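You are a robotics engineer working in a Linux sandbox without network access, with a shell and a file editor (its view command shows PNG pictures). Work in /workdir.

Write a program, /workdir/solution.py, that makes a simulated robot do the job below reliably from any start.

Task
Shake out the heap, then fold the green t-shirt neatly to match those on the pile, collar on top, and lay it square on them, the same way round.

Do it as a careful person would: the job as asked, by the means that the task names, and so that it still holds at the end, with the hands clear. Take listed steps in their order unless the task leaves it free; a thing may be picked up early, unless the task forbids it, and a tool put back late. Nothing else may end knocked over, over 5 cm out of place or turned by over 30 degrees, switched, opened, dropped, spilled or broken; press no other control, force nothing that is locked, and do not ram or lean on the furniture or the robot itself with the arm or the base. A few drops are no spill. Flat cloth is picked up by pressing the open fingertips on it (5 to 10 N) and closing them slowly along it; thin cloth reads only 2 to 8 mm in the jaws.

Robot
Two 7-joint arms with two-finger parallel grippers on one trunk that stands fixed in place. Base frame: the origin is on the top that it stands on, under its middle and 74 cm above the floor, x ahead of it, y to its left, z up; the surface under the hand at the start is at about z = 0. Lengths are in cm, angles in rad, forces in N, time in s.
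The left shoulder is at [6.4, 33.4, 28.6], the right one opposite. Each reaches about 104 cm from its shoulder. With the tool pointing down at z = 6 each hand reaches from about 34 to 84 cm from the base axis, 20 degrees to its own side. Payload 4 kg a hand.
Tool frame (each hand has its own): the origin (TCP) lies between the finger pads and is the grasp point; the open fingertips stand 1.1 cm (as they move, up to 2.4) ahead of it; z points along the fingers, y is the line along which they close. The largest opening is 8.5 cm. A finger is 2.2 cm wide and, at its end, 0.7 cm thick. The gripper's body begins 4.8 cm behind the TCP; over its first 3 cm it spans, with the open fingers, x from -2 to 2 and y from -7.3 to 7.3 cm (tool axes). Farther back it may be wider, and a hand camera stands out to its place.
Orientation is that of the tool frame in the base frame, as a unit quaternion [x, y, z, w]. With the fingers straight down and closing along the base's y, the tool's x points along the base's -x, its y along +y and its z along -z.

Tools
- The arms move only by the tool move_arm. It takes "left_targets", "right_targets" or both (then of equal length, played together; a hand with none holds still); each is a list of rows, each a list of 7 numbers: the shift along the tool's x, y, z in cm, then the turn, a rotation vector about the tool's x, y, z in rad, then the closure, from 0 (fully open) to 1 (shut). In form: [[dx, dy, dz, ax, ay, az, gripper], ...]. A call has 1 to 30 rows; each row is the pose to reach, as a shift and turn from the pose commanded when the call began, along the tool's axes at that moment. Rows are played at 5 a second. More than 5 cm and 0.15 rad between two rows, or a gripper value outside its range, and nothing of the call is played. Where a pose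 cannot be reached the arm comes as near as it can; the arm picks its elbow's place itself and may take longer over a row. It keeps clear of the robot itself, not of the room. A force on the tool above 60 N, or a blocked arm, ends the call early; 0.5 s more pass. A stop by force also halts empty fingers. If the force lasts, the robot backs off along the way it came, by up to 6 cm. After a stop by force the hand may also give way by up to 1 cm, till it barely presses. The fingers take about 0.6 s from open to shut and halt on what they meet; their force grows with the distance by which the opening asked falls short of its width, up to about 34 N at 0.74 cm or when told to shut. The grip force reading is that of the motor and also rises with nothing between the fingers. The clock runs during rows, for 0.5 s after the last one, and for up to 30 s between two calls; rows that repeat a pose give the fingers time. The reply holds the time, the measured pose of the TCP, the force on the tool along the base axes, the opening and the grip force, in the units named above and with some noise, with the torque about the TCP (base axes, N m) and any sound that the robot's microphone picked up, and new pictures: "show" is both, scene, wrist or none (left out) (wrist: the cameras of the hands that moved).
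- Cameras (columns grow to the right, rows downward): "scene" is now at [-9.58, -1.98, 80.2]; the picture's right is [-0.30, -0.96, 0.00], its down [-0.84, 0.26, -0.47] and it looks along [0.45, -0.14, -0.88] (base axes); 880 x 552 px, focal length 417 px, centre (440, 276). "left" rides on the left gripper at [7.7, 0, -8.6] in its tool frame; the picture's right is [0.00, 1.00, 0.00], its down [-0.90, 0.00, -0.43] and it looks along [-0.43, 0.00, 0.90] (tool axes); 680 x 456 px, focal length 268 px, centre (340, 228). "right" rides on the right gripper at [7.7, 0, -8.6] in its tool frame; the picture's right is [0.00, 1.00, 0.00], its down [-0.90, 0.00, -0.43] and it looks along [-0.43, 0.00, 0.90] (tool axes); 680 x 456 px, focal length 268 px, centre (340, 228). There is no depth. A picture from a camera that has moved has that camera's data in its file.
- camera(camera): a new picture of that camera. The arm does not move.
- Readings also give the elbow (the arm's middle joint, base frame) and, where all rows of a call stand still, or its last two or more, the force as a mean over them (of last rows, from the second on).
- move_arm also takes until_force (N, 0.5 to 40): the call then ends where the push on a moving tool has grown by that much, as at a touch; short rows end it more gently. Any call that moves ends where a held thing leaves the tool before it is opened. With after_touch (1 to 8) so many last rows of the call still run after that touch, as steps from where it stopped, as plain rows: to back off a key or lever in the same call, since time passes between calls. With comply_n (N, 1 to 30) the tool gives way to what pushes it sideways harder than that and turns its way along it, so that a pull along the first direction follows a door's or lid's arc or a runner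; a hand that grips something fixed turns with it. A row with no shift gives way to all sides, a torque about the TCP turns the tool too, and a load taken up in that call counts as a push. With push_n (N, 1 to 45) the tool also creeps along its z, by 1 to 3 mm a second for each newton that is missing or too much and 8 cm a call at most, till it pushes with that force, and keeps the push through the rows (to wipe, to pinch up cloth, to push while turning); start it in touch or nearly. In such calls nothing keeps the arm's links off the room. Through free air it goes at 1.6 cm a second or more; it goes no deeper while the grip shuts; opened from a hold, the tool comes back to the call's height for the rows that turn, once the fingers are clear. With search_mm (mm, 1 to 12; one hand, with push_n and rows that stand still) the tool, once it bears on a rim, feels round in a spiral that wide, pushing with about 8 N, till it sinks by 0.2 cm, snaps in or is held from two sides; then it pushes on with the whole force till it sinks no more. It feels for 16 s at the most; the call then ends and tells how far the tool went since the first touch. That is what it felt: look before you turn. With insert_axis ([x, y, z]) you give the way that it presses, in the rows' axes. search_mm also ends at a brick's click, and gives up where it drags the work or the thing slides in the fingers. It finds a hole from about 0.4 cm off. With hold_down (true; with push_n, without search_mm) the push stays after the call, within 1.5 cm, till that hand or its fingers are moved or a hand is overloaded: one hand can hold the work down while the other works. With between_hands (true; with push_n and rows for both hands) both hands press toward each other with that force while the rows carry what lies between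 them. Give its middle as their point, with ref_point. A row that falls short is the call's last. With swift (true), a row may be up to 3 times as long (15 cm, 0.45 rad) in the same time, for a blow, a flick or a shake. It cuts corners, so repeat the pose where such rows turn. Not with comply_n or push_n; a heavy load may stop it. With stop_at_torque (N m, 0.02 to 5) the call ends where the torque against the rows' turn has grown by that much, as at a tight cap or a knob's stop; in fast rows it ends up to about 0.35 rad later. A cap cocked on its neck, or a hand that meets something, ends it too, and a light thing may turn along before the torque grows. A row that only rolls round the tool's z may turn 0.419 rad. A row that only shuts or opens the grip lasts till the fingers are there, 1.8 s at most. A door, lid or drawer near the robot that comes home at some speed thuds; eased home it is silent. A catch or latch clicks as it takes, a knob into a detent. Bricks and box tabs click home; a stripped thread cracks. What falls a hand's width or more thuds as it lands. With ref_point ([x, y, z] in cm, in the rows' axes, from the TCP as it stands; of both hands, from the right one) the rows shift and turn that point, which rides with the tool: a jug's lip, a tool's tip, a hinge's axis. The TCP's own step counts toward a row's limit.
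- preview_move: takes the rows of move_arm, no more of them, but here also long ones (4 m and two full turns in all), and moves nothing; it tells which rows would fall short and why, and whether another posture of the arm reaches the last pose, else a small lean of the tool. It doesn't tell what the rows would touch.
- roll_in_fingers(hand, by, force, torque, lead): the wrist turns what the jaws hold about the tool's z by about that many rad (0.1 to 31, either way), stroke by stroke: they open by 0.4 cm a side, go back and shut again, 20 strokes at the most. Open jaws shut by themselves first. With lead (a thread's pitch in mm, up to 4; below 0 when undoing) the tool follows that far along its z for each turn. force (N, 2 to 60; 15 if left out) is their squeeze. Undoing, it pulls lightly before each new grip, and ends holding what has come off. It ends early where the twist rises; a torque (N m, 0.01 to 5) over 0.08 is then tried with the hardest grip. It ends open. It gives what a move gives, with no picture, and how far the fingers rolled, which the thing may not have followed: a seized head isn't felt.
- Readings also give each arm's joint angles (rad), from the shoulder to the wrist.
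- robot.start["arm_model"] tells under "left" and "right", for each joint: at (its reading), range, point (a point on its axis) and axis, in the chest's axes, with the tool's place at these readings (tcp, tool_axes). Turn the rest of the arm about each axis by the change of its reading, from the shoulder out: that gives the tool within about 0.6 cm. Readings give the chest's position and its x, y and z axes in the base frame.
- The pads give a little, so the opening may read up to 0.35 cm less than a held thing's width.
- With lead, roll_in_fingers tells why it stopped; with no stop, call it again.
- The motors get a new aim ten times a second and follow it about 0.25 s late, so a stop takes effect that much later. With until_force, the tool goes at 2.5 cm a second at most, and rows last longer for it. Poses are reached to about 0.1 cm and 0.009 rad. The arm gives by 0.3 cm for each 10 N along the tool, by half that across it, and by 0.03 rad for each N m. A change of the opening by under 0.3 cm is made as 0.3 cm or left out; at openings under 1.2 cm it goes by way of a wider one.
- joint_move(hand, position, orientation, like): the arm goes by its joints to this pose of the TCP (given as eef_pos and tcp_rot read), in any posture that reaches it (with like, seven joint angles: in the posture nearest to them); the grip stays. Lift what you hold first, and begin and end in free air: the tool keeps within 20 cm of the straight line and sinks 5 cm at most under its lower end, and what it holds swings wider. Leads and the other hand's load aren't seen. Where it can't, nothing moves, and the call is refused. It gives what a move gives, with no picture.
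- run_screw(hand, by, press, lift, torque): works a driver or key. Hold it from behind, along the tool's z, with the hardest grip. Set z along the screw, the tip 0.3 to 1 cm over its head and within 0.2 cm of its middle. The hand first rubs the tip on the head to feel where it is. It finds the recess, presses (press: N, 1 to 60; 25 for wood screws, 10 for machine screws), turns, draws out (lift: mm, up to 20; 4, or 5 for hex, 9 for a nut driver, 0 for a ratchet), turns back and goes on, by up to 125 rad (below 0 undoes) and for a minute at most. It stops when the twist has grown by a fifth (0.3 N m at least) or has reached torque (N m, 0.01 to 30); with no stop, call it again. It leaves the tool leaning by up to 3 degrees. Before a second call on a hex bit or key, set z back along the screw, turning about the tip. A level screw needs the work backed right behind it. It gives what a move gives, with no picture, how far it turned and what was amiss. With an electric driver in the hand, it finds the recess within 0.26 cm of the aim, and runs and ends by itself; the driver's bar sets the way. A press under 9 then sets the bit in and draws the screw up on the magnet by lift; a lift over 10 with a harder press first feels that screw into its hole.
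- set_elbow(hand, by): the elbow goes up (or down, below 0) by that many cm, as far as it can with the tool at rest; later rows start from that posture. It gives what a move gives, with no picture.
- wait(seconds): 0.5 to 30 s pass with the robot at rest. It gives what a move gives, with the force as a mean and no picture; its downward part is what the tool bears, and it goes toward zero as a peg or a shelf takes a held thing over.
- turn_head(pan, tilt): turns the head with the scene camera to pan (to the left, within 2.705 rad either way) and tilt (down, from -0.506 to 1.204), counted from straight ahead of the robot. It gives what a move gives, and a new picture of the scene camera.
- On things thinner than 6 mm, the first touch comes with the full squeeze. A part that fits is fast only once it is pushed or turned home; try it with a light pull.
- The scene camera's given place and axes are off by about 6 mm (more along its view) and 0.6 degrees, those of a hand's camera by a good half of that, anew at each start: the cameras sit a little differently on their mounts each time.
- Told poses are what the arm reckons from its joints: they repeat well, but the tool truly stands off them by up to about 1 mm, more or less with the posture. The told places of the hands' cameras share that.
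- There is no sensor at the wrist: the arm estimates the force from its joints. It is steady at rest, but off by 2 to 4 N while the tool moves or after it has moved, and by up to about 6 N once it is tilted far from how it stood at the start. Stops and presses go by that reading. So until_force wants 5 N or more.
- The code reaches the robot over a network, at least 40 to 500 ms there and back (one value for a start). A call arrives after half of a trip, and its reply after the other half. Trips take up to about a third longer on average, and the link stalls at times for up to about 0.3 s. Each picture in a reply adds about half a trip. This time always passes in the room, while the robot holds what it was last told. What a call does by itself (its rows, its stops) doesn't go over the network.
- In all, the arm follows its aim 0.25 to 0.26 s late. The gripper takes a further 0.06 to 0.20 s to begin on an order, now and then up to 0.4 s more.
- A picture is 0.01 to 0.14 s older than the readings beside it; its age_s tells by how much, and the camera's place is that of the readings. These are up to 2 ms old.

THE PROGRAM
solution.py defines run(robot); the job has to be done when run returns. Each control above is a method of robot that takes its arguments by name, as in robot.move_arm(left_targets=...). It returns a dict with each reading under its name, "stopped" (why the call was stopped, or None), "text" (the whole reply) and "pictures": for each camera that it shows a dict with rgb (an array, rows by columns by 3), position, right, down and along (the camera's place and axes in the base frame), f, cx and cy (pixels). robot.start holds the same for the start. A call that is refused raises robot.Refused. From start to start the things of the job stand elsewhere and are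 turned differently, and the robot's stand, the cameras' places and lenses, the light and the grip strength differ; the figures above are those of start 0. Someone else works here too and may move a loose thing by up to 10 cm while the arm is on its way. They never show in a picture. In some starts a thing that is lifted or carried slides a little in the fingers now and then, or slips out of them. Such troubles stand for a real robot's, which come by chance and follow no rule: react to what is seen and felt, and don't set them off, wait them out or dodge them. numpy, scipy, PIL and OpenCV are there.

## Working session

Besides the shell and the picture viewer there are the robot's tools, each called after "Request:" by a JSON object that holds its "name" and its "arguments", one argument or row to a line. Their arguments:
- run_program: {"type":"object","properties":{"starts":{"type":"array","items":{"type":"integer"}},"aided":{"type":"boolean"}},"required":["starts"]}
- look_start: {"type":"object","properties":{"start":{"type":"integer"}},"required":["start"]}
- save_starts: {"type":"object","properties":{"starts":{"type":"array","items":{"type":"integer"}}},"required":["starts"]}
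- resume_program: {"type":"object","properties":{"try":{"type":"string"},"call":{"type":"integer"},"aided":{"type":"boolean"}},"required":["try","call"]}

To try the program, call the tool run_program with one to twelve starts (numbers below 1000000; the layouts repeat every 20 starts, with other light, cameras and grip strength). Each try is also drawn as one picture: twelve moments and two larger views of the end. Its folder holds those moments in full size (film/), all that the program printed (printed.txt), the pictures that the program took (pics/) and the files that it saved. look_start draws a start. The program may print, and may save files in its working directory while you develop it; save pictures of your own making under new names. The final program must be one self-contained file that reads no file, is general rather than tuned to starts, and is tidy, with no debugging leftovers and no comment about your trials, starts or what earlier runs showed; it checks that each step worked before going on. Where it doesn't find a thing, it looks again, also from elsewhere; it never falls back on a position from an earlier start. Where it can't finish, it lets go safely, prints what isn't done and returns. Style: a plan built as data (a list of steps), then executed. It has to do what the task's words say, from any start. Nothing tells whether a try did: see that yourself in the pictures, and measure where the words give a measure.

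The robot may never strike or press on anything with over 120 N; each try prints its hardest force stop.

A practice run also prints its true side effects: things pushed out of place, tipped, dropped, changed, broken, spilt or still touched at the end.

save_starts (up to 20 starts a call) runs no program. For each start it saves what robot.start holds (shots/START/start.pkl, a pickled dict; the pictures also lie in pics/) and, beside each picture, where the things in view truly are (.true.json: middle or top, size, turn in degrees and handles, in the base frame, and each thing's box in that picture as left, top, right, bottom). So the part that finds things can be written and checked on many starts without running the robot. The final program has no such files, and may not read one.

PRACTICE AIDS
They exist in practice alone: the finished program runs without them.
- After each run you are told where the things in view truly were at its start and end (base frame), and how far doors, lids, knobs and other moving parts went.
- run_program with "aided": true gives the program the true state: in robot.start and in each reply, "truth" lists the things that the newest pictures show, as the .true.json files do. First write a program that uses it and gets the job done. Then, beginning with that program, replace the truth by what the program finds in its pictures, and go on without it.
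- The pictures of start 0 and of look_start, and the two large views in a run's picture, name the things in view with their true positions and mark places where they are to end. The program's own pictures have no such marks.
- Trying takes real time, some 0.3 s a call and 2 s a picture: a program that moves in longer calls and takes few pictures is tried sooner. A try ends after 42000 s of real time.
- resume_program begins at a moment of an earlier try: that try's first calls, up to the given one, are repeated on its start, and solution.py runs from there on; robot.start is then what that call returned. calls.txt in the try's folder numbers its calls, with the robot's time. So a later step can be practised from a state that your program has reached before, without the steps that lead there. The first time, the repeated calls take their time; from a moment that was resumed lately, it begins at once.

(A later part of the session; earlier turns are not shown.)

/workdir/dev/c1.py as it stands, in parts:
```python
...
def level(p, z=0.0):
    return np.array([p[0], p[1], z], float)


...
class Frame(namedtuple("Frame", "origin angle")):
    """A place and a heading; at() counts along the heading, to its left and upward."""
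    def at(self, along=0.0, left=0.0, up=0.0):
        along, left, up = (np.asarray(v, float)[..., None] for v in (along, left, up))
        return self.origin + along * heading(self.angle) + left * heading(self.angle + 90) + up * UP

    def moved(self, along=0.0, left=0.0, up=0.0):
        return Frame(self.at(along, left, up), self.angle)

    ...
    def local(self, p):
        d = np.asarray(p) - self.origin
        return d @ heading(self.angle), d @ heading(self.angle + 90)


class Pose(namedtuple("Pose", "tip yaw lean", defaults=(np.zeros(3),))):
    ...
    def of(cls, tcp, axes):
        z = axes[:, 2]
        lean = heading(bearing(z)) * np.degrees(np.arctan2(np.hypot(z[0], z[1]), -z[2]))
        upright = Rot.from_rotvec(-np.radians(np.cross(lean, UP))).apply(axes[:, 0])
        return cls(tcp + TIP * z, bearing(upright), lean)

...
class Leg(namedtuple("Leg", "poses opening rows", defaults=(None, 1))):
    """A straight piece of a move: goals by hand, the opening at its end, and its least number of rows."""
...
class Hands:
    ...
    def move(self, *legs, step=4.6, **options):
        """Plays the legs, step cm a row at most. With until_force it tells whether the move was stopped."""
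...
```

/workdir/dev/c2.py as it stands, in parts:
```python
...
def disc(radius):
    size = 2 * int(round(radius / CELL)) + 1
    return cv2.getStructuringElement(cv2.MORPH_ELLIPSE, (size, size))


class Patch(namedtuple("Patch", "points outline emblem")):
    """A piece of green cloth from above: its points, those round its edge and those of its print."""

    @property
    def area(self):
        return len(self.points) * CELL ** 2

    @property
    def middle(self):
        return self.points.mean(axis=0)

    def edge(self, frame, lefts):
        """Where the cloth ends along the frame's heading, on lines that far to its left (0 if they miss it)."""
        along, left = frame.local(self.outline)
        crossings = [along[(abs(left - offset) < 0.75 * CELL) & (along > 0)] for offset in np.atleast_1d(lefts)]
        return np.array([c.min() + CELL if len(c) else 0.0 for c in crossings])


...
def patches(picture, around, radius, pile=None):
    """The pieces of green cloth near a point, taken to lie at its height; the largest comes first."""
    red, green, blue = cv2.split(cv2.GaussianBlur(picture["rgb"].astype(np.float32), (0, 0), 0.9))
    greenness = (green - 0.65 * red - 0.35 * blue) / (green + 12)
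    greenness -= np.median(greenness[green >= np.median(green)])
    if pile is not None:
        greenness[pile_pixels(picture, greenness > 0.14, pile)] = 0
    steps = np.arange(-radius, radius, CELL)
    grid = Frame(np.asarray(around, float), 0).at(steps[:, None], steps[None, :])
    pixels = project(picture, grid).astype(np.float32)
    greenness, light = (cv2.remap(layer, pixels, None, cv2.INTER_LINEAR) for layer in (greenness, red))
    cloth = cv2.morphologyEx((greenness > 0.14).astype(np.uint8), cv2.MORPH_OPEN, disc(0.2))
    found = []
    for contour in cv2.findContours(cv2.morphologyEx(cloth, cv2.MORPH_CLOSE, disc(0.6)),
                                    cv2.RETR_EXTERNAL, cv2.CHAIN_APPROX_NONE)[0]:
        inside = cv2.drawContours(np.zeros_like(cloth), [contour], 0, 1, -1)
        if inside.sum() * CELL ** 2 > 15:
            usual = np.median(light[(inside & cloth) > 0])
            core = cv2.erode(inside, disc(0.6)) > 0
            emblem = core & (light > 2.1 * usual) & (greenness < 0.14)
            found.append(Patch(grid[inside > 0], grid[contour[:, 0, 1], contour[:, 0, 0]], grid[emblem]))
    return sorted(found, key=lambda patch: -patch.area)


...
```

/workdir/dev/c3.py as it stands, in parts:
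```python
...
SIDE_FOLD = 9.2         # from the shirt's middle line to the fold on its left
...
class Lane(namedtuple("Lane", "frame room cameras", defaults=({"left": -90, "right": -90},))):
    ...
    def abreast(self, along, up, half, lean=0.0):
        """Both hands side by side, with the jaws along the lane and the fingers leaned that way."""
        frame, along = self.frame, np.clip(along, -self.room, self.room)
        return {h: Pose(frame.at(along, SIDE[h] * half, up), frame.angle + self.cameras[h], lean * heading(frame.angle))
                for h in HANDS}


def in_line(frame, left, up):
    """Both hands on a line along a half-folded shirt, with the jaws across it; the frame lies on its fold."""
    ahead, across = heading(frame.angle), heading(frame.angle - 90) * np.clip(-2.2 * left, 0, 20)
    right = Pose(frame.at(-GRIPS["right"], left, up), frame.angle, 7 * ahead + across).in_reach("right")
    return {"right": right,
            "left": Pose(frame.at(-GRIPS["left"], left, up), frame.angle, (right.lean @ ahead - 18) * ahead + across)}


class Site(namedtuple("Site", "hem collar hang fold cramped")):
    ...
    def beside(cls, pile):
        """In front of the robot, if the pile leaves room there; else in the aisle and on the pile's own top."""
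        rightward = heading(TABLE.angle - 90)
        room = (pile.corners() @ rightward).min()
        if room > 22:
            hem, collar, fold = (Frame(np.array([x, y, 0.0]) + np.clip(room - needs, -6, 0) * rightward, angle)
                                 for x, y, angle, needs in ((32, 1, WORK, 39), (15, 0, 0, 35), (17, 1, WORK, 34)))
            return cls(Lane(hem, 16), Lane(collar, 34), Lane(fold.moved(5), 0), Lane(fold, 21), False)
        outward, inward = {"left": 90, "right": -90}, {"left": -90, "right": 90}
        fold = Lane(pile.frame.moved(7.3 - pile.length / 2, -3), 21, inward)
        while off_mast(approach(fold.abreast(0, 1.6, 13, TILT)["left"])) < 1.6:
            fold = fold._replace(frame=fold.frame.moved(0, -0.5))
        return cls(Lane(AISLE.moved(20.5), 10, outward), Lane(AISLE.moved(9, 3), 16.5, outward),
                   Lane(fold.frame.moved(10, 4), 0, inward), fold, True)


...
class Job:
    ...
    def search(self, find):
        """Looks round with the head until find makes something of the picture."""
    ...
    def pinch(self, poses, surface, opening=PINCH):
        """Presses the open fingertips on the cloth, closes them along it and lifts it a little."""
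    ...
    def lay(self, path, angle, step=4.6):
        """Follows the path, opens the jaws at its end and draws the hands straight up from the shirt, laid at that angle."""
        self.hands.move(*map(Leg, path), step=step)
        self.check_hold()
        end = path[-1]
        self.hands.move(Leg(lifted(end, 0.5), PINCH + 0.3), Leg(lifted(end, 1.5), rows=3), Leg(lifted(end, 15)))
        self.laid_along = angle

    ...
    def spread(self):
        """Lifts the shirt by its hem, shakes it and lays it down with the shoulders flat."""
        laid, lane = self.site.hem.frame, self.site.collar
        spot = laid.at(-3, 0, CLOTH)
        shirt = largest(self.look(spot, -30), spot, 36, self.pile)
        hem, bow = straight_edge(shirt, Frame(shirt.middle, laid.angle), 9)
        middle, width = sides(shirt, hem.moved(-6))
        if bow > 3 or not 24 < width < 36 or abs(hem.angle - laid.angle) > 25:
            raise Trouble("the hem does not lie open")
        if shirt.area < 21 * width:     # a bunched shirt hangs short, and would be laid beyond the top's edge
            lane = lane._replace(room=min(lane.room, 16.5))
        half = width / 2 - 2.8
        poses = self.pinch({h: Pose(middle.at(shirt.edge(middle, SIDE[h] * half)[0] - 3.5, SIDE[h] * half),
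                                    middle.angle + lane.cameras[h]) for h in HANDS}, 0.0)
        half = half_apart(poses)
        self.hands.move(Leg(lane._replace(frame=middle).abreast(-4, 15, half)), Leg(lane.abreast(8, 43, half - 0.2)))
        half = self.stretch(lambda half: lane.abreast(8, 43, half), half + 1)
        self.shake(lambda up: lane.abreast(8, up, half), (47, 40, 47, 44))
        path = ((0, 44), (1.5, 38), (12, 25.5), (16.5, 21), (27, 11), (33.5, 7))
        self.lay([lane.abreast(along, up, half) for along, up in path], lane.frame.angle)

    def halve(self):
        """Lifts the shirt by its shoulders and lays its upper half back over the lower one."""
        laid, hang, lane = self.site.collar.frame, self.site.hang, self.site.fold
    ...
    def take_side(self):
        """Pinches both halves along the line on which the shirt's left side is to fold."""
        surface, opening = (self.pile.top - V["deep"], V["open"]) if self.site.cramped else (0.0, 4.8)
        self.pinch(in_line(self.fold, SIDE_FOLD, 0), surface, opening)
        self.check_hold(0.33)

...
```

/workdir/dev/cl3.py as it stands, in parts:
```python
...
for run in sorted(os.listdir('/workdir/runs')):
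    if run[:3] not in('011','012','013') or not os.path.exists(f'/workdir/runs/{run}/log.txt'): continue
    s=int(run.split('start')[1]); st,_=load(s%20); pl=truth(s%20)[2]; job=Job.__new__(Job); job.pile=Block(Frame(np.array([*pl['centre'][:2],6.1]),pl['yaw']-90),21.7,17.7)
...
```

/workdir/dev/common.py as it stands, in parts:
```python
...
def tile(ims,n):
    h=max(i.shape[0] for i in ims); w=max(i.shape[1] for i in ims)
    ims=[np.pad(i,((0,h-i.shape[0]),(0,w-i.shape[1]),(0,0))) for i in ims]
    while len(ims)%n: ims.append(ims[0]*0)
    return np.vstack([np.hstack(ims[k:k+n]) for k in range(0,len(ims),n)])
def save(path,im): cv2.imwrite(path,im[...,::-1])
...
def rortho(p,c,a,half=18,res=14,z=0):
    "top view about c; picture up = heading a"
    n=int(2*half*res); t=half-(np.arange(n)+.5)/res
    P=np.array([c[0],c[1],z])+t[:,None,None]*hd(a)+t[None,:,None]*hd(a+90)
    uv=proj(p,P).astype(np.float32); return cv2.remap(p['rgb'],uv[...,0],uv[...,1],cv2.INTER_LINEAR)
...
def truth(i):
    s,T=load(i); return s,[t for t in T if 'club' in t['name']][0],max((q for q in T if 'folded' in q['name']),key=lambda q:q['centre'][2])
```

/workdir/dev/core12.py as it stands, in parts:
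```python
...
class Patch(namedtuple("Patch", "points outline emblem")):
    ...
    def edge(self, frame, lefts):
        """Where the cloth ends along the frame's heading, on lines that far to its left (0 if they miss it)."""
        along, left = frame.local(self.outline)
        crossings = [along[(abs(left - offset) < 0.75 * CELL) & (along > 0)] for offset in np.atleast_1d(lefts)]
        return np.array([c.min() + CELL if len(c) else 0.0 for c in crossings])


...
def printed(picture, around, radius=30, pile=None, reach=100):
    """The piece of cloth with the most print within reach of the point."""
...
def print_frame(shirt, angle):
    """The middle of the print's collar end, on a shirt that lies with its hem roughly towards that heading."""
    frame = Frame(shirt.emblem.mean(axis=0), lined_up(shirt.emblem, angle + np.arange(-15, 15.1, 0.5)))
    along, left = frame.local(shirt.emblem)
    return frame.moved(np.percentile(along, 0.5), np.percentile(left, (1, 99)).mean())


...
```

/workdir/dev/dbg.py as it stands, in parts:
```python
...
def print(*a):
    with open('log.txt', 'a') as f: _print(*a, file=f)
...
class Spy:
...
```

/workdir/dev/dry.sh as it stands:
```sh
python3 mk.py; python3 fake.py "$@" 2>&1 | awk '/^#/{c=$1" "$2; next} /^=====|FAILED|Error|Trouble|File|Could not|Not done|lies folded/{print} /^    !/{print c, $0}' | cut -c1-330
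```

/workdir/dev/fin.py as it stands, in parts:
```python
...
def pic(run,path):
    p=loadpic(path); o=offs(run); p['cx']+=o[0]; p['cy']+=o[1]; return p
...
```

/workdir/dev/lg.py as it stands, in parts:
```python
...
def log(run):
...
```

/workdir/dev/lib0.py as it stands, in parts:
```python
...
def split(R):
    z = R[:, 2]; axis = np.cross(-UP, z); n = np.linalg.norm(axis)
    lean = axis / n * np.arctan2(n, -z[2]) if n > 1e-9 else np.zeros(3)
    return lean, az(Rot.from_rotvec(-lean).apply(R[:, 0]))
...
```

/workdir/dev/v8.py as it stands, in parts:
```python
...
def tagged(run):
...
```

View /workdir/pics/b.png

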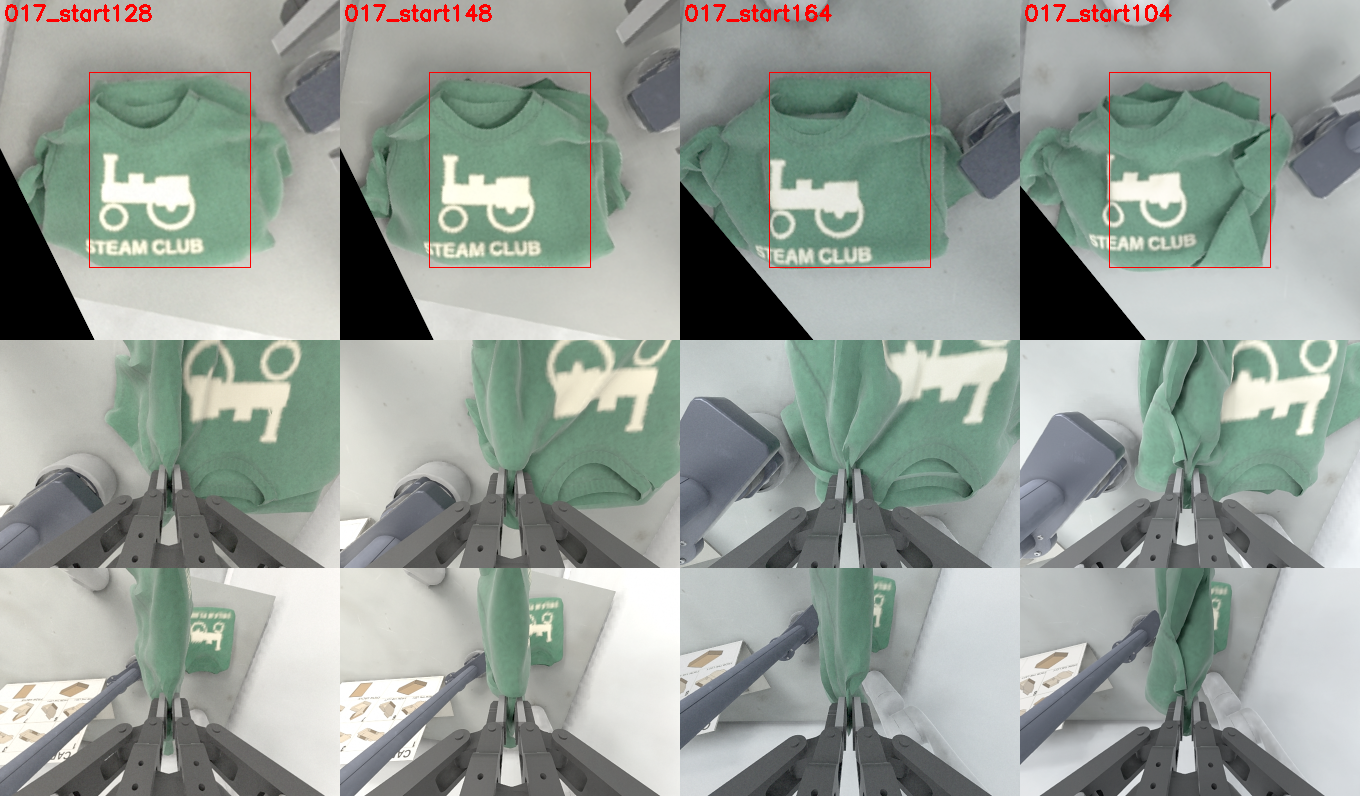

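```bash
cd /workdir/dev; rm -f ../pics/*.png; python3 - <<'EOF'
from ev import *
ims=[]
S=(24,104,124,144,164,28,108,128,148,168)
for s in S:
    run=f'017_start{s}'; pl=truth(s%20)[2]; c=np.array(pl['centre']); a=pl['yaw']-90
    P=pic(run,get(run,'^measure_half/.*look_down',-1)); F=Frame(level(c,6.9),a); sh=printed(P,F.origin); fr=print_frame(sh,a)
    print(s,f'print angle {fr.angle-a:+.0f} at',np.round(F.local(fr.origin),1),'edge',sh.edge(F,np.arange(-10,9,1.5)))
    im=gm(rortho(pic(run,get(run,'^halve/.*look_down',-1)),(-2,15),79,25,6,.4),.6)[40:-30]
    L=[l for l in open(f'/workdir/runs/{run}/log.txt') if l.startswith('set_on')][-4:-2]
    for l in L: cv2.circle(im,tuple(np.array(rpx(np.array([*map(float,re.search(r'\[(.*?)\]',l)[1].split(','))]),(-2,15),79,25,6))-[0,40]),4,(255,0,0),-1)
    cv2.putText(im,str(s),(4,20),0,.7,(255,0,0),2); ims.append(im)
save('/workdir/pics/b.png',tile(ims,5)); print('saved')
EOF
```

```text
24 print angle +0 at [-1.6 -4.3] edge [10.5 11.1 11.4 11.4 11.4 11.2 11.2 11.  10.9 10.7 10.6 10.7 10.1]
104 print angle +0 at [-1.3 -5.6] edge [10.5 11.4 11.9 12.1 11.9 11.8 11.6 11.6 11.6 11.6 11.7 11.5 11.4]
124 print angle +2 at [-1.8 -5.4] edge [10.4 10.8 11.1 11.2 11.2 11.2 10.8 10.7 10.7 10.6 10.3 10.1  9.9]
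144 print angle -0 at [-1.3 -3.9] edge [10.5 11.2 11.4 11.5 11.5 11.5 11.5 11.5 11.3 11.3 11.1 10.9 10.7]
164 print angle -5 at [-0.6 -3.6] edge [ 9.1  9.4  9.5  9.4 10.2 11.6 10.1  9.2  9.2 11.1 11.1 10.9 10.8]
28 print angle -1 at [-1.9 -3.1] edge [10.2 11.1 11.4 11.5 11.6 11.7 11.7 11.7 11.6 11.6 11.4 11.3 11. ]
108 print angle -3 at [-1.3 -2.1] edge [ 8.8  8.8  8.9  9.1  9.1 11.4 11.4 11.4 11.4 11.3 11.3 11.3 11. ]
128 print angle +0 at [-1.6 -3. ] edge [10.4 11.2 11.5 11.5 11.5 11.5 11.5 11.5 11.6 11.6 11.4 11.3 10.8]
148 print angle -1 at [-1.5 -2.3] edge [ 8.8  8.6  8.8 11.2 11.3 11.3 11.2 11.4 11.6 11.6 11.5 11.4 11.3]
168 print angle +2 at [-1.8 -3.3] edge [10.6 11.2 11.4 11.5 11.4 11.4 11.4 11.4 11.2 11.1 11.  10.8 10.7]
saved
```

View /workdir/pics/b.png

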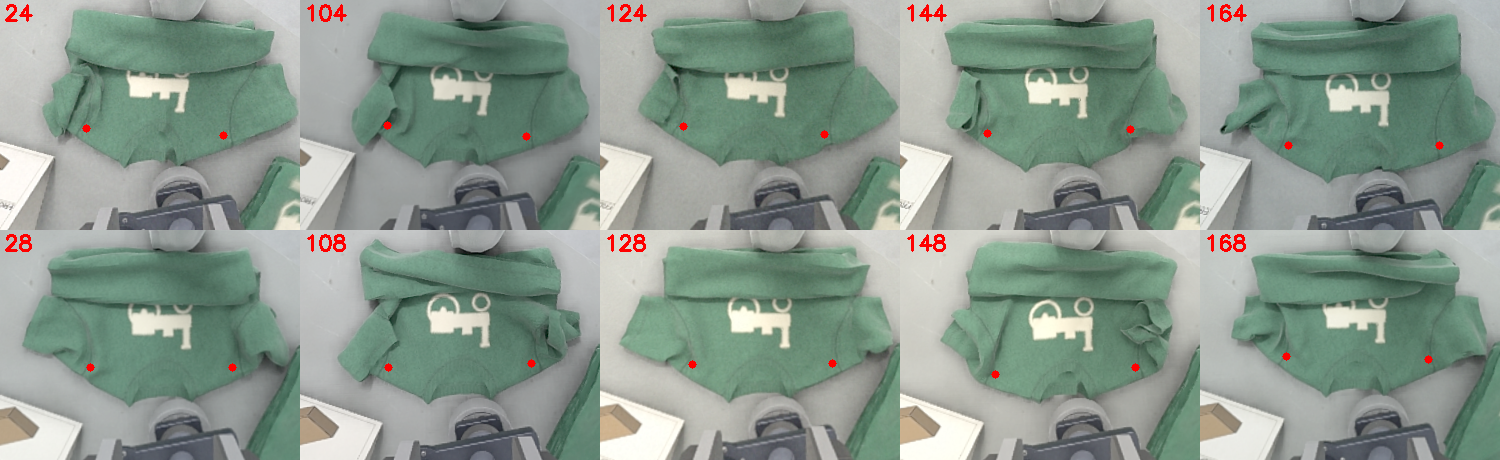

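```bash
cd /workdir/dev; python3 - <<'EOF'
def edit(f,*pairs):
    s=open(f).read()
    for a,b in pairs:
        assert s.count(a)==1,a
        s=s.replace(a,b)
    open(f,'w').write(s)
edit('c2.py',('''    for contour in cv2.findContours(cv2.morphologyEx(cloth, cv2.MORPH_CLOSE, disc(0.6)),
                                    cv2.RETR_EXTERNAL, cv2.CHAIN_APPROX_NONE)[0]:
''','''    for contour in outlines(cloth, 0.6):
'''),('''            found.append(Patch(grid[inside > 0], grid[contour[:, 0, 1], contour[:, 0, 0]], grid[emblem]))
''','''            rim = max(outlines(inside, 1.2), key=len)       # bridges lettering that reaches the edge
            found.append(Patch(grid[inside > 0], grid[rim[:, 0, 1], rim[:, 0, 0]], grid[emblem]))
'''),('''class Patch(''','''def outlines(mask, radius):
    """The outlines of a mask whose gaps have been closed by a disc of that radius."""
    return cv2.findContours(cv2.morphologyEx(mask, cv2.MORPH_CLOSE, disc(radius)), cv2.RETR_EXTERNAL, cv2.CHAIN_APPROX_NONE)[0]


class Patch('''))
edit('c3.py',('pile.frame.moved(7.3 - pile.length / 2, -3)','pile.frame.moved(6.2 - pile.length / 2, -4.5)'),
('fold.frame.moved(10, 4)','fold.frame.moved(11, 4)'),
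('''        surface, opening = (self.pile.top - V["deep"], V["open"]) if self.site.cramped else (0.0, 4.8)
        self.pinch(in_line(self.fold, SIDE_FOLD, 0), surface, opening)
''','''        surface = self.pile.top - 0.15 if self.site.cramped else 0.0      # the pile gives a little
        self.pinch(in_line(self.fold, SIDE_FOLD, 0), surface, 4.8)
'''),
('''        self.lay([lane.abreast(along, up, half) for along, up in path], lane.frame.angle)
''','''        self.lay([lane.abreast(along, up, half) for along, up in path], lane.frame.angle)
        if self.site.cramped:       # takes the right hand from beside the left arm's base
            self.hands.move(Leg(lane.abreast(6, 34, half)))
'''))
EOF
cat > reg.py <<'EOF'
from fin import *
import warnings
def ns(c2):
    d={}; exec(open('c1.py').read()+open(c2).read(),d); return d
A,B=ns('c2_016.py'),ns('c2.py')
def m(d,P,tag,s):
    F=d['Frame']; pl=truth(s%20)[2]; c=np.array([*pl['centre'][:2],6.1]); a=pl['yaw']-90; pile=d['Block'](F(c,a),21.7,17.7); cr=s%20 in(4,8)
    if 'measure_pile' in tag:
        b=d['Block'].of(d['printed'](P,d['printed'](P,c,reach=13).emblem.mean(0),reach=11)); return [*pile.frame.local(b.frame.origin),(b.frame.angle-a)/5,b.length,b.width]
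    if tag.startswith('measure_half'):
        sh=d['printed'](P,c+[0,0,.8]) if cr else d['printed'](P,np.array([20,3,.4]),36,pile); fr=d['print_frame'](sh,a if cr else 25); asd=fr.local(c)[1] if cr else 0
        e,bow=d['straight_edge'](sh,fr.moved(0,asd),8.5); return [8.5+fr.local(e.at(0,-asd))[0],(e.angle-fr.angle)/5,bow]
    if tag.startswith('halve'):
        sh=d['printed'](P,np.array([0,18,.4] if cr else [26,0,.4]),36,pile); S=d['shoulders'](sh,d['print_frame'](sh,79 if cr else 0),8); return [*S['left'][:2],*S['right'][:2]]
    if tag.startswith('spread'):
        sh=d['largest'](P,np.array([3,17,.4] if cr else [29,0,.4]),36,pile); h,bow=d['straight_edge'](sh,F(sh.middle,79 if cr else 25),9); mid,w=d['sides'](sh,h.moved(-6)); return [*mid.origin[:2],h.angle/5,bow,w]
    if tag.startswith('shake_out'):
        E=d['heap_ends'](d['largest'](P,np.array([*truth(s%20)[1]['centre'][:2],.4]),35,pile)); return [*E[0].origin[:2],*E[1].origin[:2]]
n=0
for run in sorted(os.listdir('/workdir/runs')):
    if run[:3] not in('013','017') or not os.path.exists(f'/workdir/runs/{run}/log.txt'): continue
    s=int(run.split('start')[1])
    if s in(9,10,11): continue
    for tag,g in tagged(run):
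        if 'look_down' in tag and not tag.startswith(('find','inspect')):
            P=pic(run,g['right']); a,b=np.array(m(A,P,tag,s)),np.array(m(B,P,tag,s)); n+=1
            if abs(a-b).max()>.25: print(run,tag.split('/look')[0],a.round(1),b.round(1))
print(n)
EOF
python3 reg.py; cat > r2.py <<'EOF'

V = dict(limit=1e9)
core_run = run
def run(robot):
    import traceback
    np.set_printoptions(precision=2, suppress=True, legacy="1.25")
    try:
        core_run(Spy(robot))
    except Exception:
        print("FAILED", traceback.format_exc())
EOF
bash dry.sh 4 8
```

```text
013_start1 measure_pile [ 0.1  0.1  0.  21.8 17.8] [ 0.1  0.1  0.3 21.8 17.8]
017_start108 measure_half [19.9 -1.5  1.3] [21.1  0.6  0.3]
017_start148 measure_half [20.6 -1.3  1.3] [21.2 -0.1  0.4]
017_start164 measure_half [19.1  0.1  1.6] [20.3  0.8  1.9]
102
===== 4
#54 halve/lay     ! row 22/27 gap 1.9 Lcam-Rcam
#63 stack     ! row 8/16 gap 1.6 Lwrist-Rcam
#64 stack     ! row 8/9 gap 1.9 Lwrist-Rcam
#65 stack/lay     ! row 0/12 gap 2.0 Lwrist-Rcam
#66 stack/lay     ! row 6/7 gap 1.7 Lwrist-Rcam
#67 inspect     ! row 0/3 gap 1.7 Lwrist-Rcam
The shirt lies folded on the pile.
===== 8
The shirt lies folded on the pile.
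```

```bash
cd /workdir/dev; ls; wc -l c1.py c2.py c3.py c4.py; cat mk.py; ls /workdir
```

```text
a13.py
c1.py
c1_009.py
c1_011.py
c1_012.py
c1_013.py
c1_016.py
c2.py
c2_009.py
c2_011.py
c2_012.py
c2_013.py
c2_016.py
c3.py
c3_008.py
c3_009.py
c3_011.py
c3_012.py
c3_013.py
c3_016.py
c4.py
c4_012.py
c4_013.py
c4_016.py
c68.py
cl.py
cl2.py
cl3.py
common.py
core12.py
dbg.py
dbg_012.py
dry.sh
e9.py
ev.py
f11.py
fake.py
fin.py
final_016.py
h9.py
kin.py
l48.py
lg.py
lib0.py
m9.py
mk.py
p1.py
p2.py
p3.py
p4.py
q.py
r1.py
r1_009.py
r2.py
r2_012.py
r3.py
reg.py
s1.py
s11.py
s9.py
t.py
t2.py
t3.py
t4.py
v8.py
w9.py
z2d.py
  271 c1.py
  200 c2.py
  362 c3.py
   41 c4.py
  874 total
open('/workdir/solution.py','w').write(''.join(open(f).read() for f in ('c1.py','c2.py','c3.py','c4.py','dbg.py','r2.py')))
dev
pics
runs
shots
solution.py
start0
```

```bash
cd /workdir/dev; cat c1.py c2.py
```

```text
"""Shake out a t-shirt, fold it like those on the pile and lay it on them.

Every stage is a pinch with both hands, a lift that lets the cloth hang flat, and a laying path.
A path that turns back half way leaves a fold, with the part laid first underneath.
Lengths are in cm and angles in degrees; a heading is counted from the base's x towards its y.
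"""
from collections import namedtuple
from contextlib import suppress

import cv2
import numpy as np
from scipy.ndimage import gaussian_filter1d
from scipy.optimize import least_squares
from scipy.spatial.transform import Rotation as Rot

HANDS = ("left", "right")
SIDE = {"left": 1, "right": -1}
UP = np.array([0.0, 0.0, 1.0])

# The robot.
SHOULDER = {"left": np.array([6.4, 33.4, 28.6]), "right": np.array([6.4, -33.4, 28.6])}
WRIST_REACH = (26.0, 69.0)      # from the shoulder to the wrist
UPPER_ARM, FOREARM = 42.1, 31.4
ELBOW_BACK = {"left": 20.0, "right": 3.0}       # how far it may swing behind the shoulder
WRIST_BEND = 114
HEAD = np.array([-15.0, 0.0, 79.0])
WRIST = 31.0                    # from the wrist to the TCP
TIP = 2.4                       # from the TCP to the shut fingertips
OPENING = 8.5
CAMERA = np.array([7.7, 0.0, -8.6 - TIP])       # from the fingertips, in the tool's axes


class Trouble(Exception):
    """A step did not work; the text says what was seen or felt."""


# ---------------------------------------------------------------- geometry

def heading(angle):
    return np.array([np.cos(np.radians(angle)), np.sin(np.radians(angle)), 0.0])


def bearing(v):
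    return float(np.degrees(np.arctan2(v[1], v[0])))


def wrap(angle):
    return (angle + 180) % 360 - 180


def level(p, z=0.0):
    return np.array([p[0], p[1], z], float)


def span(a, b):
    return float(np.hypot(a[0] - b[0], a[1] - b[1]))


class Frame(namedtuple("Frame", "origin angle")):
    """A place and a heading; at() counts along the heading, to its left and upward."""

    def at(self, along=0.0, left=0.0, up=0.0):
        along, left, up = (np.asarray(v, float)[..., None] for v in (along, left, up))
        return self.origin + along * heading(self.angle) + left * heading(self.angle + 90) + up * UP

    def moved(self, along=0.0, left=0.0, up=0.0):
        return Frame(self.at(along, left, up), self.angle)

    def turned(self, angle):
        return Frame(self.origin, self.angle + angle)

    def local(self, p):
        d = np.asarray(p) - self.origin
        return d @ heading(self.angle), d @ heading(self.angle + 90)


class Pose(namedtuple("Pose", "tip yaw lean", defaults=(np.zeros(3),))):
    """A hand: where its shut fingertips are, the heading of its camera side, and how far
    (the length of lean) and which way its fingers point off straight down."""

    @classmethod
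    def of(cls, tcp, axes):
        z = axes[:, 2]
        lean = heading(bearing(z)) * np.degrees(np.arctan2(np.hypot(z[0], z[1]), -z[2]))
        upright = Rot.from_rotvec(-np.radians(np.cross(lean, UP))).apply(axes[:, 0])
        return cls(tcp + TIP * z, bearing(upright), lean)

    @property
    def axes(self):
        x = heading(self.yaw)
        upright = np.column_stack([x, np.cross(x, UP), -UP])
        return Rot.from_rotvec(np.radians(np.cross(self.lean, UP))).as_matrix() @ upright

    @property
    def tcp(self):
        return self.tip - TIP * self.axes[:, 2]

    def lifted(self, height):
        return self._replace(tip=self.tip + height * UP)

    def backed(self, distance):
        return self._replace(tip=self.tip - distance * self.axes[:, 2])

    def roll(self, hand):
        """The wrist's turn from its middle position."""
        return wrap(self.yaw - bearing(self.tip - SHOULDER[hand]))

    def in_reach(self, hand, jaws_level=False):
        """The same pose, leaned just enough for the arm to reach it with the elbow forward and clear of the head."""
        pose, outward = self, heading(bearing(self.tip - SHOULDER[hand]))
        if jaws_level:
            outward = heading(self.yaw) * np.copysign(1, outward @ heading(self.yaw))
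        for _ in range(55):
            fingers = pose.axes[:, 2]
            wrist = pose.tcp - WRIST * fingers
            arm = wrist - SHOULDER[hand]
            reach = np.linalg.norm(arm)
            rise = np.arcsin(arm[2] / reach) + np.arccos(min(1, (UPPER_ARM ** 2 + reach ** 2 - FOREARM ** 2) / (2 * UPPER_ARM * reach)))
            elbow = UPPER_ARM * (np.cos(rise) * heading(bearing(arm)) + np.sin(rise) * UP)
            if reach < WRIST_REACH[0] or UPPER_ARM * np.cos(rise) < -ELBOW_BACK[hand]:
                pose = pose._replace(lean=pose.lean - outward)
            elif reach > WRIST_REACH[1] or (arm - elbow) @ fingers < FOREARM * np.cos(np.radians(WRIST_BEND)):
                pose = pose._replace(lean=pose.lean + outward)
            elif np.linalg.norm(wrist - HEAD) < 18:
                pose = pose._replace(lean=pose.lean - heading(bearing(wrist - HEAD)))
            else:
                break
        return pose

    def towards(self, goal, hand, t):
        """The pose part of the way to goal; the wrist turns the way that avoids its stop."""
        swing = wrap(bearing(goal.tip - SHOULDER[hand]) - bearing(self.tip - SHOULDER[hand]))
        turn = goal.roll(hand) - self.roll(hand) + swing
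        if abs(wrap(turn)) < 20:
            turn = wrap(turn)
        return Pose(self.tip + (goal.tip - self.tip) * t, self.yaw + turn * t,
                    self.lean + (goal.lean - self.lean) * t)


class Arm:
    """Kinematics of one arm, to name its elbow-up posture for a pose."""

    def __init__(self, start, hand):
        model, chest = start["arm_model"][hand], np.array(start["chest position"])
        self.hand, self.zero, self.range = hand, np.array(model["at"]), np.array(model["range"])
        self.points, self.axes = np.array(model["point"]) + chest, np.array(model["axis"])
        self.tcp, self.tool = np.array(model["tcp"]) + chest, Rot.from_matrix(np.array(model["tool_axes"]).T)

    def forward(self, q):
        turn, shift, points, axes = Rot.identity(), np.zeros(3), [], []
        for point, axis, angle in zip(self.points, self.axes, q - self.zero):
            points.append(turn.apply(point) + shift)
            axes.append(turn.apply(axis))
            joint = Rot.from_rotvec(axis * angle)
            shift, turn = shift + turn.apply(point - joint.apply(point)), turn * joint
        return turn.apply(self.tcp) + shift, turn * self.tool, np.array(points), np.array(axes)

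    def posture(self, pose):
        side, goal = SIDE[self.hand], Rot.from_matrix(pose.axes)
        outward = bearing(pose.tcp - WRIST * pose.axes[:, 2] - SHOULDER[self.hand])
        q = np.array([np.radians(90 + wrap(-side * outward - 90)), 0.5, 0, 1.5, 0, 1.1, 0])
        tcp, tool, _, _ = self.forward(q)
        q[6] = -side * np.radians(wrap(pose.yaw - Pose.of(tcp, tool.as_matrix()).yaw))
        for _ in range(25):
            tcp, tool, points, axes = self.forward(q)
            error = np.r_[(pose.tcp - tcp) / 100, 0.3 * (goal * tool.inv()).as_rotvec()]
            jacobian = np.vstack([np.cross(axes, (tcp - points) / 100).T, 0.3 * axes.T])
            jacobian[:, 2] = 0
            step = jacobian.T @ np.linalg.solve(jacobian @ jacobian.T + 1e-4 * np.eye(6), error)
            q = np.clip(q + step * 0.3 / max(0.3, np.abs(step).max()), *self.range.T)
        return q


# ---------------------------------------------------------------- motion

class Leg(namedtuple("Leg", "poses opening rows", defaults=(None, 1))):
    """A straight piece of a move: goals by hand, the opening at its end, and its least number of rows."""


def lifted(poses, height):
    return {h: pose.lifted(height) for h, pose in poses.items()}


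def backed(poses, distance):
    return {h: pose.backed(distance) for h, pose in poses.items()}


class Hands:
    """Moves both hands along legs, and keeps the newest readings and the trail of poses that they have passed."""

    def __init__(self, robot):
        self.robot, self.readings, self.trail = robot, robot.start, []
        self.opening = {h: OPENING * float(not self.shut(h)) for h in HANDS}

    def pose(self, hand):
        axes = Rot.from_quat(self.readings[hand + "_tcp_rot"]).as_matrix()
        return Pose.of(np.array(self.readings[hand + "_eef_pos"], float), axes)

    def poses(self):
        return {h: self.pose(h) for h in HANDS}

    def width(self, hand):
        return self.readings[hand + "_width"]

    def shut(self, hand):
        return self.width(hand) < 1.5

    def rows(self, legs, step, turn):
        hands = list(legs[0].poses)
        now = {h: (self.pose(h), self.opening[h]) for h in hands}
        rows = []
        for leg in legs:
            goal = {h: (leg.poses[h].in_reach(h), now[h][1] if leg.opening is None else leg.opening) for h in hands}
            count = leg.rows
            for h in hands:
                way = [now[h][0].towards(goal[h][0], h, t) for t in np.linspace(0, 1, 7)]
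                for a, b in zip(way, way[1:]):
                    angle = np.degrees(Rot.from_matrix(a.axes.T @ b.axes).magnitude())
                    count = max(count, int(np.ceil(6 * max(np.linalg.norm(b.tcp - a.tcp) / step, angle / turn))))
            for t in np.arange(1, count + 1) / count:
                rows.append({h: (now[h][0].towards(goal[h][0], h, t), now[h][1] + (goal[h][1] - now[h][1]) * t)
                             for h in hands})
            now = goal
        return rows

    def play(self, rows, options):
        """Plays the rows in one call; returns how far from the last one the hands are then."""
        targets = {}
        for h in rows[0]:
            here = self.pose(h)
            targets[h + "_targets"] = [
                [*(here.axes.T @ (pose.tcp - here.tcp)).tolist(),
                 *Rot.from_matrix(here.axes.T @ pose.axes).as_rotvec().tolist(),
                 float(np.clip(1 - opening / OPENING, 0, 1))] for pose, opening in (row[h] for row in rows)]
        self.readings = self.robot.move_arm(**targets, **options)
        gaps = np.array([max(np.linalg.norm(self.pose(h).tip - row[h][0].tip) for h in row) for row in rows])
        passed = rows[:np.flatnonzero(gaps < gaps.min() + 0.5)[-1] + 1]
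        self.trail += [{**self.poses(), **{h: row[h][0] for h in row}} for row in passed]
        self.opening.update({h: opening for h, (_, opening) in passed[-1].items()})
        return gaps[-1]

    def move(self, *legs, step=4.6, **options):
        """Plays the legs, step cm a row at most. With until_force it tells whether the move was stopped."""
        rows = self.rows(legs, *((11, 18) if "swift" in options else (step, 7.8)))
        for first in range(0, len(rows), 30):
            gap = self.play(rows[first:first + 30], options)
            if self.readings["stopped"] and "until_force" in options:
                return True
            if self.readings["stopped"] or gap > 2.5:
                raise Trouble(self.readings["stopped"] or "an arm fell short of its goal")
        return False

    def travel(self, hand, pose):
        """Takes an empty hand through free air to the pose: by its joints, or else feeling its way along a line."""
        pose, here = pose.in_reach(hand), self.pose(hand)
        if np.linalg.norm(pose.tip - here.tip) < 0.5 and np.allclose(pose.axes, here.axes, atol=0.03):
            return
        try:
            self.readings = self.robot.joint_move(
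                hand=hand, position=pose.tcp.tolist(), orientation=Rot.from_matrix(pose.axes).as_quat().tolist(),
                like=Arm(self.robot.start, hand).posture(pose).tolist())
        except self.robot.Refused:
            self.move(Leg({hand: pose}), until_force=15.0)
        if self.readings["stopped"]:
            raise Trouble(self.readings["stopped"])

    def look_down(self, hand, spot, yaw, height=48.0):
        """A picture from that height straight above the spot."""
        pose = Pose(np.zeros(3), yaw, 7.5 * heading(yaw))
        self.travel(hand, pose._replace(tip=level(spot, height) - pose.axes @ CAMERA))
        return self.robot.camera(camera=hand)["pictures"][hand]


# ---------------------------------------------------------------- seeing

CELL = 0.2      # of a top view


def project(picture, points):
    """The column, row and depth at which a picture shows the points."""
    d = np.asarray(points) - picture["position"]
    depth = np.maximum(d @ picture["along"], 1e-3)
    return np.stack([picture["cx"] + picture["f"] * (d @ picture["right"]) / depth,
                     picture["cy"] + picture["f"] * (d @ picture["down"]) / depth], -1)


def disc(radius):
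    size = 2 * int(round(radius / CELL)) + 1
    return cv2.getStructuringElement(cv2.MORPH_ELLIPSE, (size, size))


def outlines(mask, radius):
    """The outlines of a mask whose gaps have been closed by a disc of that radius."""
    return cv2.findContours(cv2.morphologyEx(mask, cv2.MORPH_CLOSE, disc(radius)), cv2.RETR_EXTERNAL, cv2.CHAIN_APPROX_NONE)[0]


class Patch(namedtuple("Patch", "points outline emblem")):
    """A piece of green cloth from above: its points, those round its edge and those of its print."""

    @property
    def area(self):
        return len(self.points) * CELL ** 2

    @property
    def middle(self):
        return self.points.mean(axis=0)

    def edge(self, frame, lefts):
        """Where the cloth ends along the frame's heading, on lines that far to its left (0 if they miss it)."""
        along, left = frame.local(self.outline)
        crossings = [along[(abs(left - offset) < 0.75 * CELL) & (along > 0)] for offset in np.atleast_1d(lefts)]
        return np.array([c.min() + CELL if len(c) else 0.0 for c in crossings])


def pile_pixels(picture, green, pile):
    """The part of a picture that shows the pile; green at its rim goes to the pile or to other cloth, whichever is nearer."""
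    inner, outer = (cv2.fillConvexPoly(np.zeros(green.shape, np.uint8),
                                       cv2.convexHull(project(picture, pile.corners(margin)).astype(np.int32)), 1)
                    for margin in (-1.5, 1.5))
    green = green.astype(np.uint8)
    other = cv2.morphologyEx(green & (1 - outer), cv2.MORPH_OPEN, np.ones((7, 7), np.uint8))
    seeds = np.select([inner > 0, green == 0, other > 0], [1, 2, 3]).astype(np.int32)
    parts = cv2.watershed(np.dstack([255 * (green | inner)] * 3), seeds)
    return cv2.dilate((parts == 1).astype(np.uint8), np.ones((3, 3), np.uint8)) > 0


def patches(picture, around, radius, pile=None):
    """The pieces of green cloth near a point, taken to lie at its height; the largest comes first."""
    red, green, blue = cv2.split(cv2.GaussianBlur(picture["rgb"].astype(np.float32), (0, 0), 0.9))
    greenness = (green - 0.65 * red - 0.35 * blue) / (green + 12)
    greenness -= np.median(greenness[green >= np.median(green)])
    if pile is not None:
        greenness[pile_pixels(picture, greenness > 0.14, pile)] = 0
    steps = np.arange(-radius, radius, CELL)
    grid = Frame(np.asarray(around, float), 0).at(steps[:, None], steps[None, :])
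    pixels = project(picture, grid).astype(np.float32)
    greenness, light = (cv2.remap(layer, pixels, None, cv2.INTER_LINEAR) for layer in (greenness, red))
    cloth = cv2.morphologyEx((greenness > 0.14).astype(np.uint8), cv2.MORPH_OPEN, disc(0.2))
    found = []
    for contour in outlines(cloth, 0.6):
        inside = cv2.drawContours(np.zeros_like(cloth), [contour], 0, 1, -1)
        if inside.sum() * CELL ** 2 > 15:
            usual = np.median(light[(inside & cloth) > 0])
            core = cv2.erode(inside, disc(0.6)) > 0
            emblem = core & (light > 2.1 * usual) & (greenness < 0.14)
            rim = max(outlines(inside, 1.2), key=len)       # bridges lettering that reaches the edge
            found.append(Patch(grid[inside > 0], grid[rim[:, 0, 1], rim[:, 0, 0]], grid[emblem]))
    return sorted(found, key=lambda patch: -patch.area)


def largest(picture, around, radius, pile):
    found = patches(picture, around, radius, pile)
    if not found or found[0].area < 100:
        raise Trouble("the green shirt is not in view")
    return found[0]


def lined_up(points, angles, ways=(0,)):
    """The heading, of those given, across which the points fall into the sharpest lines."""
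    def sharpness(angle):
        depths = [points @ heading(angle + way) / CELL for way in ways]
        counts = [gaussian_filter1d(np.bincount((d - d.min()).astype(int) + 6, minlength=300) * 1.0, 1.5) for d in depths]
        return sum(c @ c for c in counts)
    return float(max(angles, key=sharpness))


def printed(picture, around, radius=30, pile=None, reach=100):
    """The piece of cloth with the most print within reach of the point."""
    found = [patch._replace(emblem=patch.emblem[np.linalg.norm(patch.emblem - around, axis=1) < reach])
             for patch in patches(picture, around, radius, pile)]
    found = [patch for patch in found if len(patch.emblem) * CELL ** 2 > 8]
    if not found:
        raise Trouble("no printed green cloth is in view")
    return max(found, key=lambda patch: len(patch.emblem))


class Block(namedtuple("Block", "frame length width")):
    """A box on the table, with its frame in the middle of its top. A pile's frame heads away from the collar."""

    @classmethod
    def of(cls, patch):
        middle = patch.emblem.mean(axis=0)
        near = patch.outline[np.linalg.norm(patch.outline - middle, axis=1) < 16]
        angle = lined_up(near, np.arange(0, 90, 0.5), (0, 90))
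        lines = np.arange(-6, 6.1, 0.5)
        frame = min((Frame(middle, wrap(angle + turn)) for turn in (0, 90, 180, 270)),
                    key=lambda f: np.median(patch.edge(f, lines)))      # the print lies nearest to the fold
        fold, collar = np.median(patch.edge(frame, lines)), np.percentile(patch.edge(frame.turned(180), lines), 90)
        frame = frame.moved((fold - collar) / 2)
        sides = [np.percentile(patch.edge(frame.turned(turn), lines), 35) for turn in (90, -90)]
        left, right = np.minimum(sides, min(sides) + 1.5)               # other cloth may touch one side
        return cls(frame.moved(0, (left - right) / 2), fold + collar, left + right)

    @property
    def top(self):
        return float(self.frame.origin[2])

    def corners(self, margin=0.0):
        along, left, up = np.meshgrid([-1, 1], [-1, 1], [-self.top, 0])
        return self.frame.at(along * (self.length / 2 + margin), left * (self.width / 2 + margin), up).reshape(-1, 3)

    def distance(self, points):
        along, left = self.frame.local(points)
        out = np.stack([abs(along) - self.length / 2, abs(left) - self.width / 2, points[..., 2] - self.top])
        return np.linalg.norm(np.maximum(out, 0), axis=0) + np.minimum(out.max(axis=0), 0)


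def locate_print(pictures, around):
    """From several views by one camera: the middle of a print, and the pixels by which that camera is off."""
    seen = [project(picture, printed(picture, around).emblem.mean(axis=0)) for picture in pictures]

    def misses(x):
        return np.concatenate([project(picture, x[:3]) + x[3:] - pixel for picture, pixel in zip(pictures, seen)])
    fit = least_squares(misses, np.r_[around, 0, 0])
    if np.abs(fit.fun).max() > 2 or np.abs(fit.x[3:]).max() > 14:
        raise Trouble("the views of the pile do not agree")
    return fit.x[:3], fit.x[3:]


def heap_ends(patch, angle=None):
    """The two ends of a heap, left one first, each as a frame that heads out of the heap. They are the sleeves:
    the points farthest apart, or those farthest to each side of a shirt that was laid along that heading."""
    if angle is None:
        apart = np.linalg.norm(patch.outline[:, None] - patch.outline[None], axis=2)
        tips = sorted(patch.outline[list(np.unravel_index(apart.argmax(), apart.shape))], key=lambda p: p @ heading(-25))
    else:
        tips = [patch.outline[np.argmax(patch.outline @ heading(angle + turn))] for turn in (90, -90)]
    corners = [patch.points[np.linalg.norm(patch.points - tip, axis=1) < 3.0].mean(axis=0) for tip in tips]
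    return [Frame(corner, bearing(corner - patch.middle)) for corner in corners]


def print_frame(shirt, angle):
    """The middle of the print's collar end, on a shirt that lies with its hem roughly towards that heading."""
    frame = Frame(shirt.emblem.mean(axis=0), lined_up(shirt.emblem, angle + np.arange(-15, 15.1, 0.5)))
    along, left = frame.local(shirt.emblem)
    return frame.moved(np.percentile(along, 0.5), np.percentile(left, (1, 99)).mean())


def straight_edge(shirt, frame, half):
    """The edge ahead of the frame, as a frame on it that heads out of the cloth, and how far it is from straight."""
    lefts = np.arange(-half, half + 0.1, 0.5)
    ends = shirt.edge(frame, lefts)
    slope, middle = np.polyfit(lefts, ends, 1)
    return frame.moved(middle).turned(-np.degrees(np.arctan(slope))), float(np.abs(ends - middle - slope * lefts).max())


def sides(shirt, frame):
    """The frame moved sideways to the middle of the cloth, and the cloth's width there."""
    left, right = (np.median(shirt.edge(frame.turned(turn), np.arange(-1.5, 1.6, 0.5))) for turn in (90, -90))
    return frame.moved(0, (left - right) / 2), left + right


def collar_tips(shirt, frame):
    """The two ends of the neckline, by hand; the frame lies on the print and heads towards the hem."""
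    along, left = frame.local(shirt.outline)
    tips = {h: shirt.outline[np.argmax(0.25 * SIDE[h] * left - along - 9 * (abs(left) > 10))] for h in HANDS}
    if span(*tips.values()) < 3:
        tips = {h: frame.at(-shirt.edge(frame.turned(180), -5.0 * SIDE[h])[0], 5.0 * SIDE[h]) for h in HANDS}
    return tips


def shoulders(shirt, frame, distance):
    """The points of the shoulder seams that lie that far from the ends of the neckline, by hand."""
    found = {}
    for h, tip in collar_tips(shirt, frame).items():
        along, left = Frame(tip, frame.angle).local(shirt.outline)
        ring = (abs(np.hypot(along, left) - distance) < CELL) & (SIDE[h] * left > 0)
        if not ring.any():
            raise Trouble("a shoulder does not show")
        found[h] = shirt.outline[ring][np.argmin(along[ring])]
    return found
```

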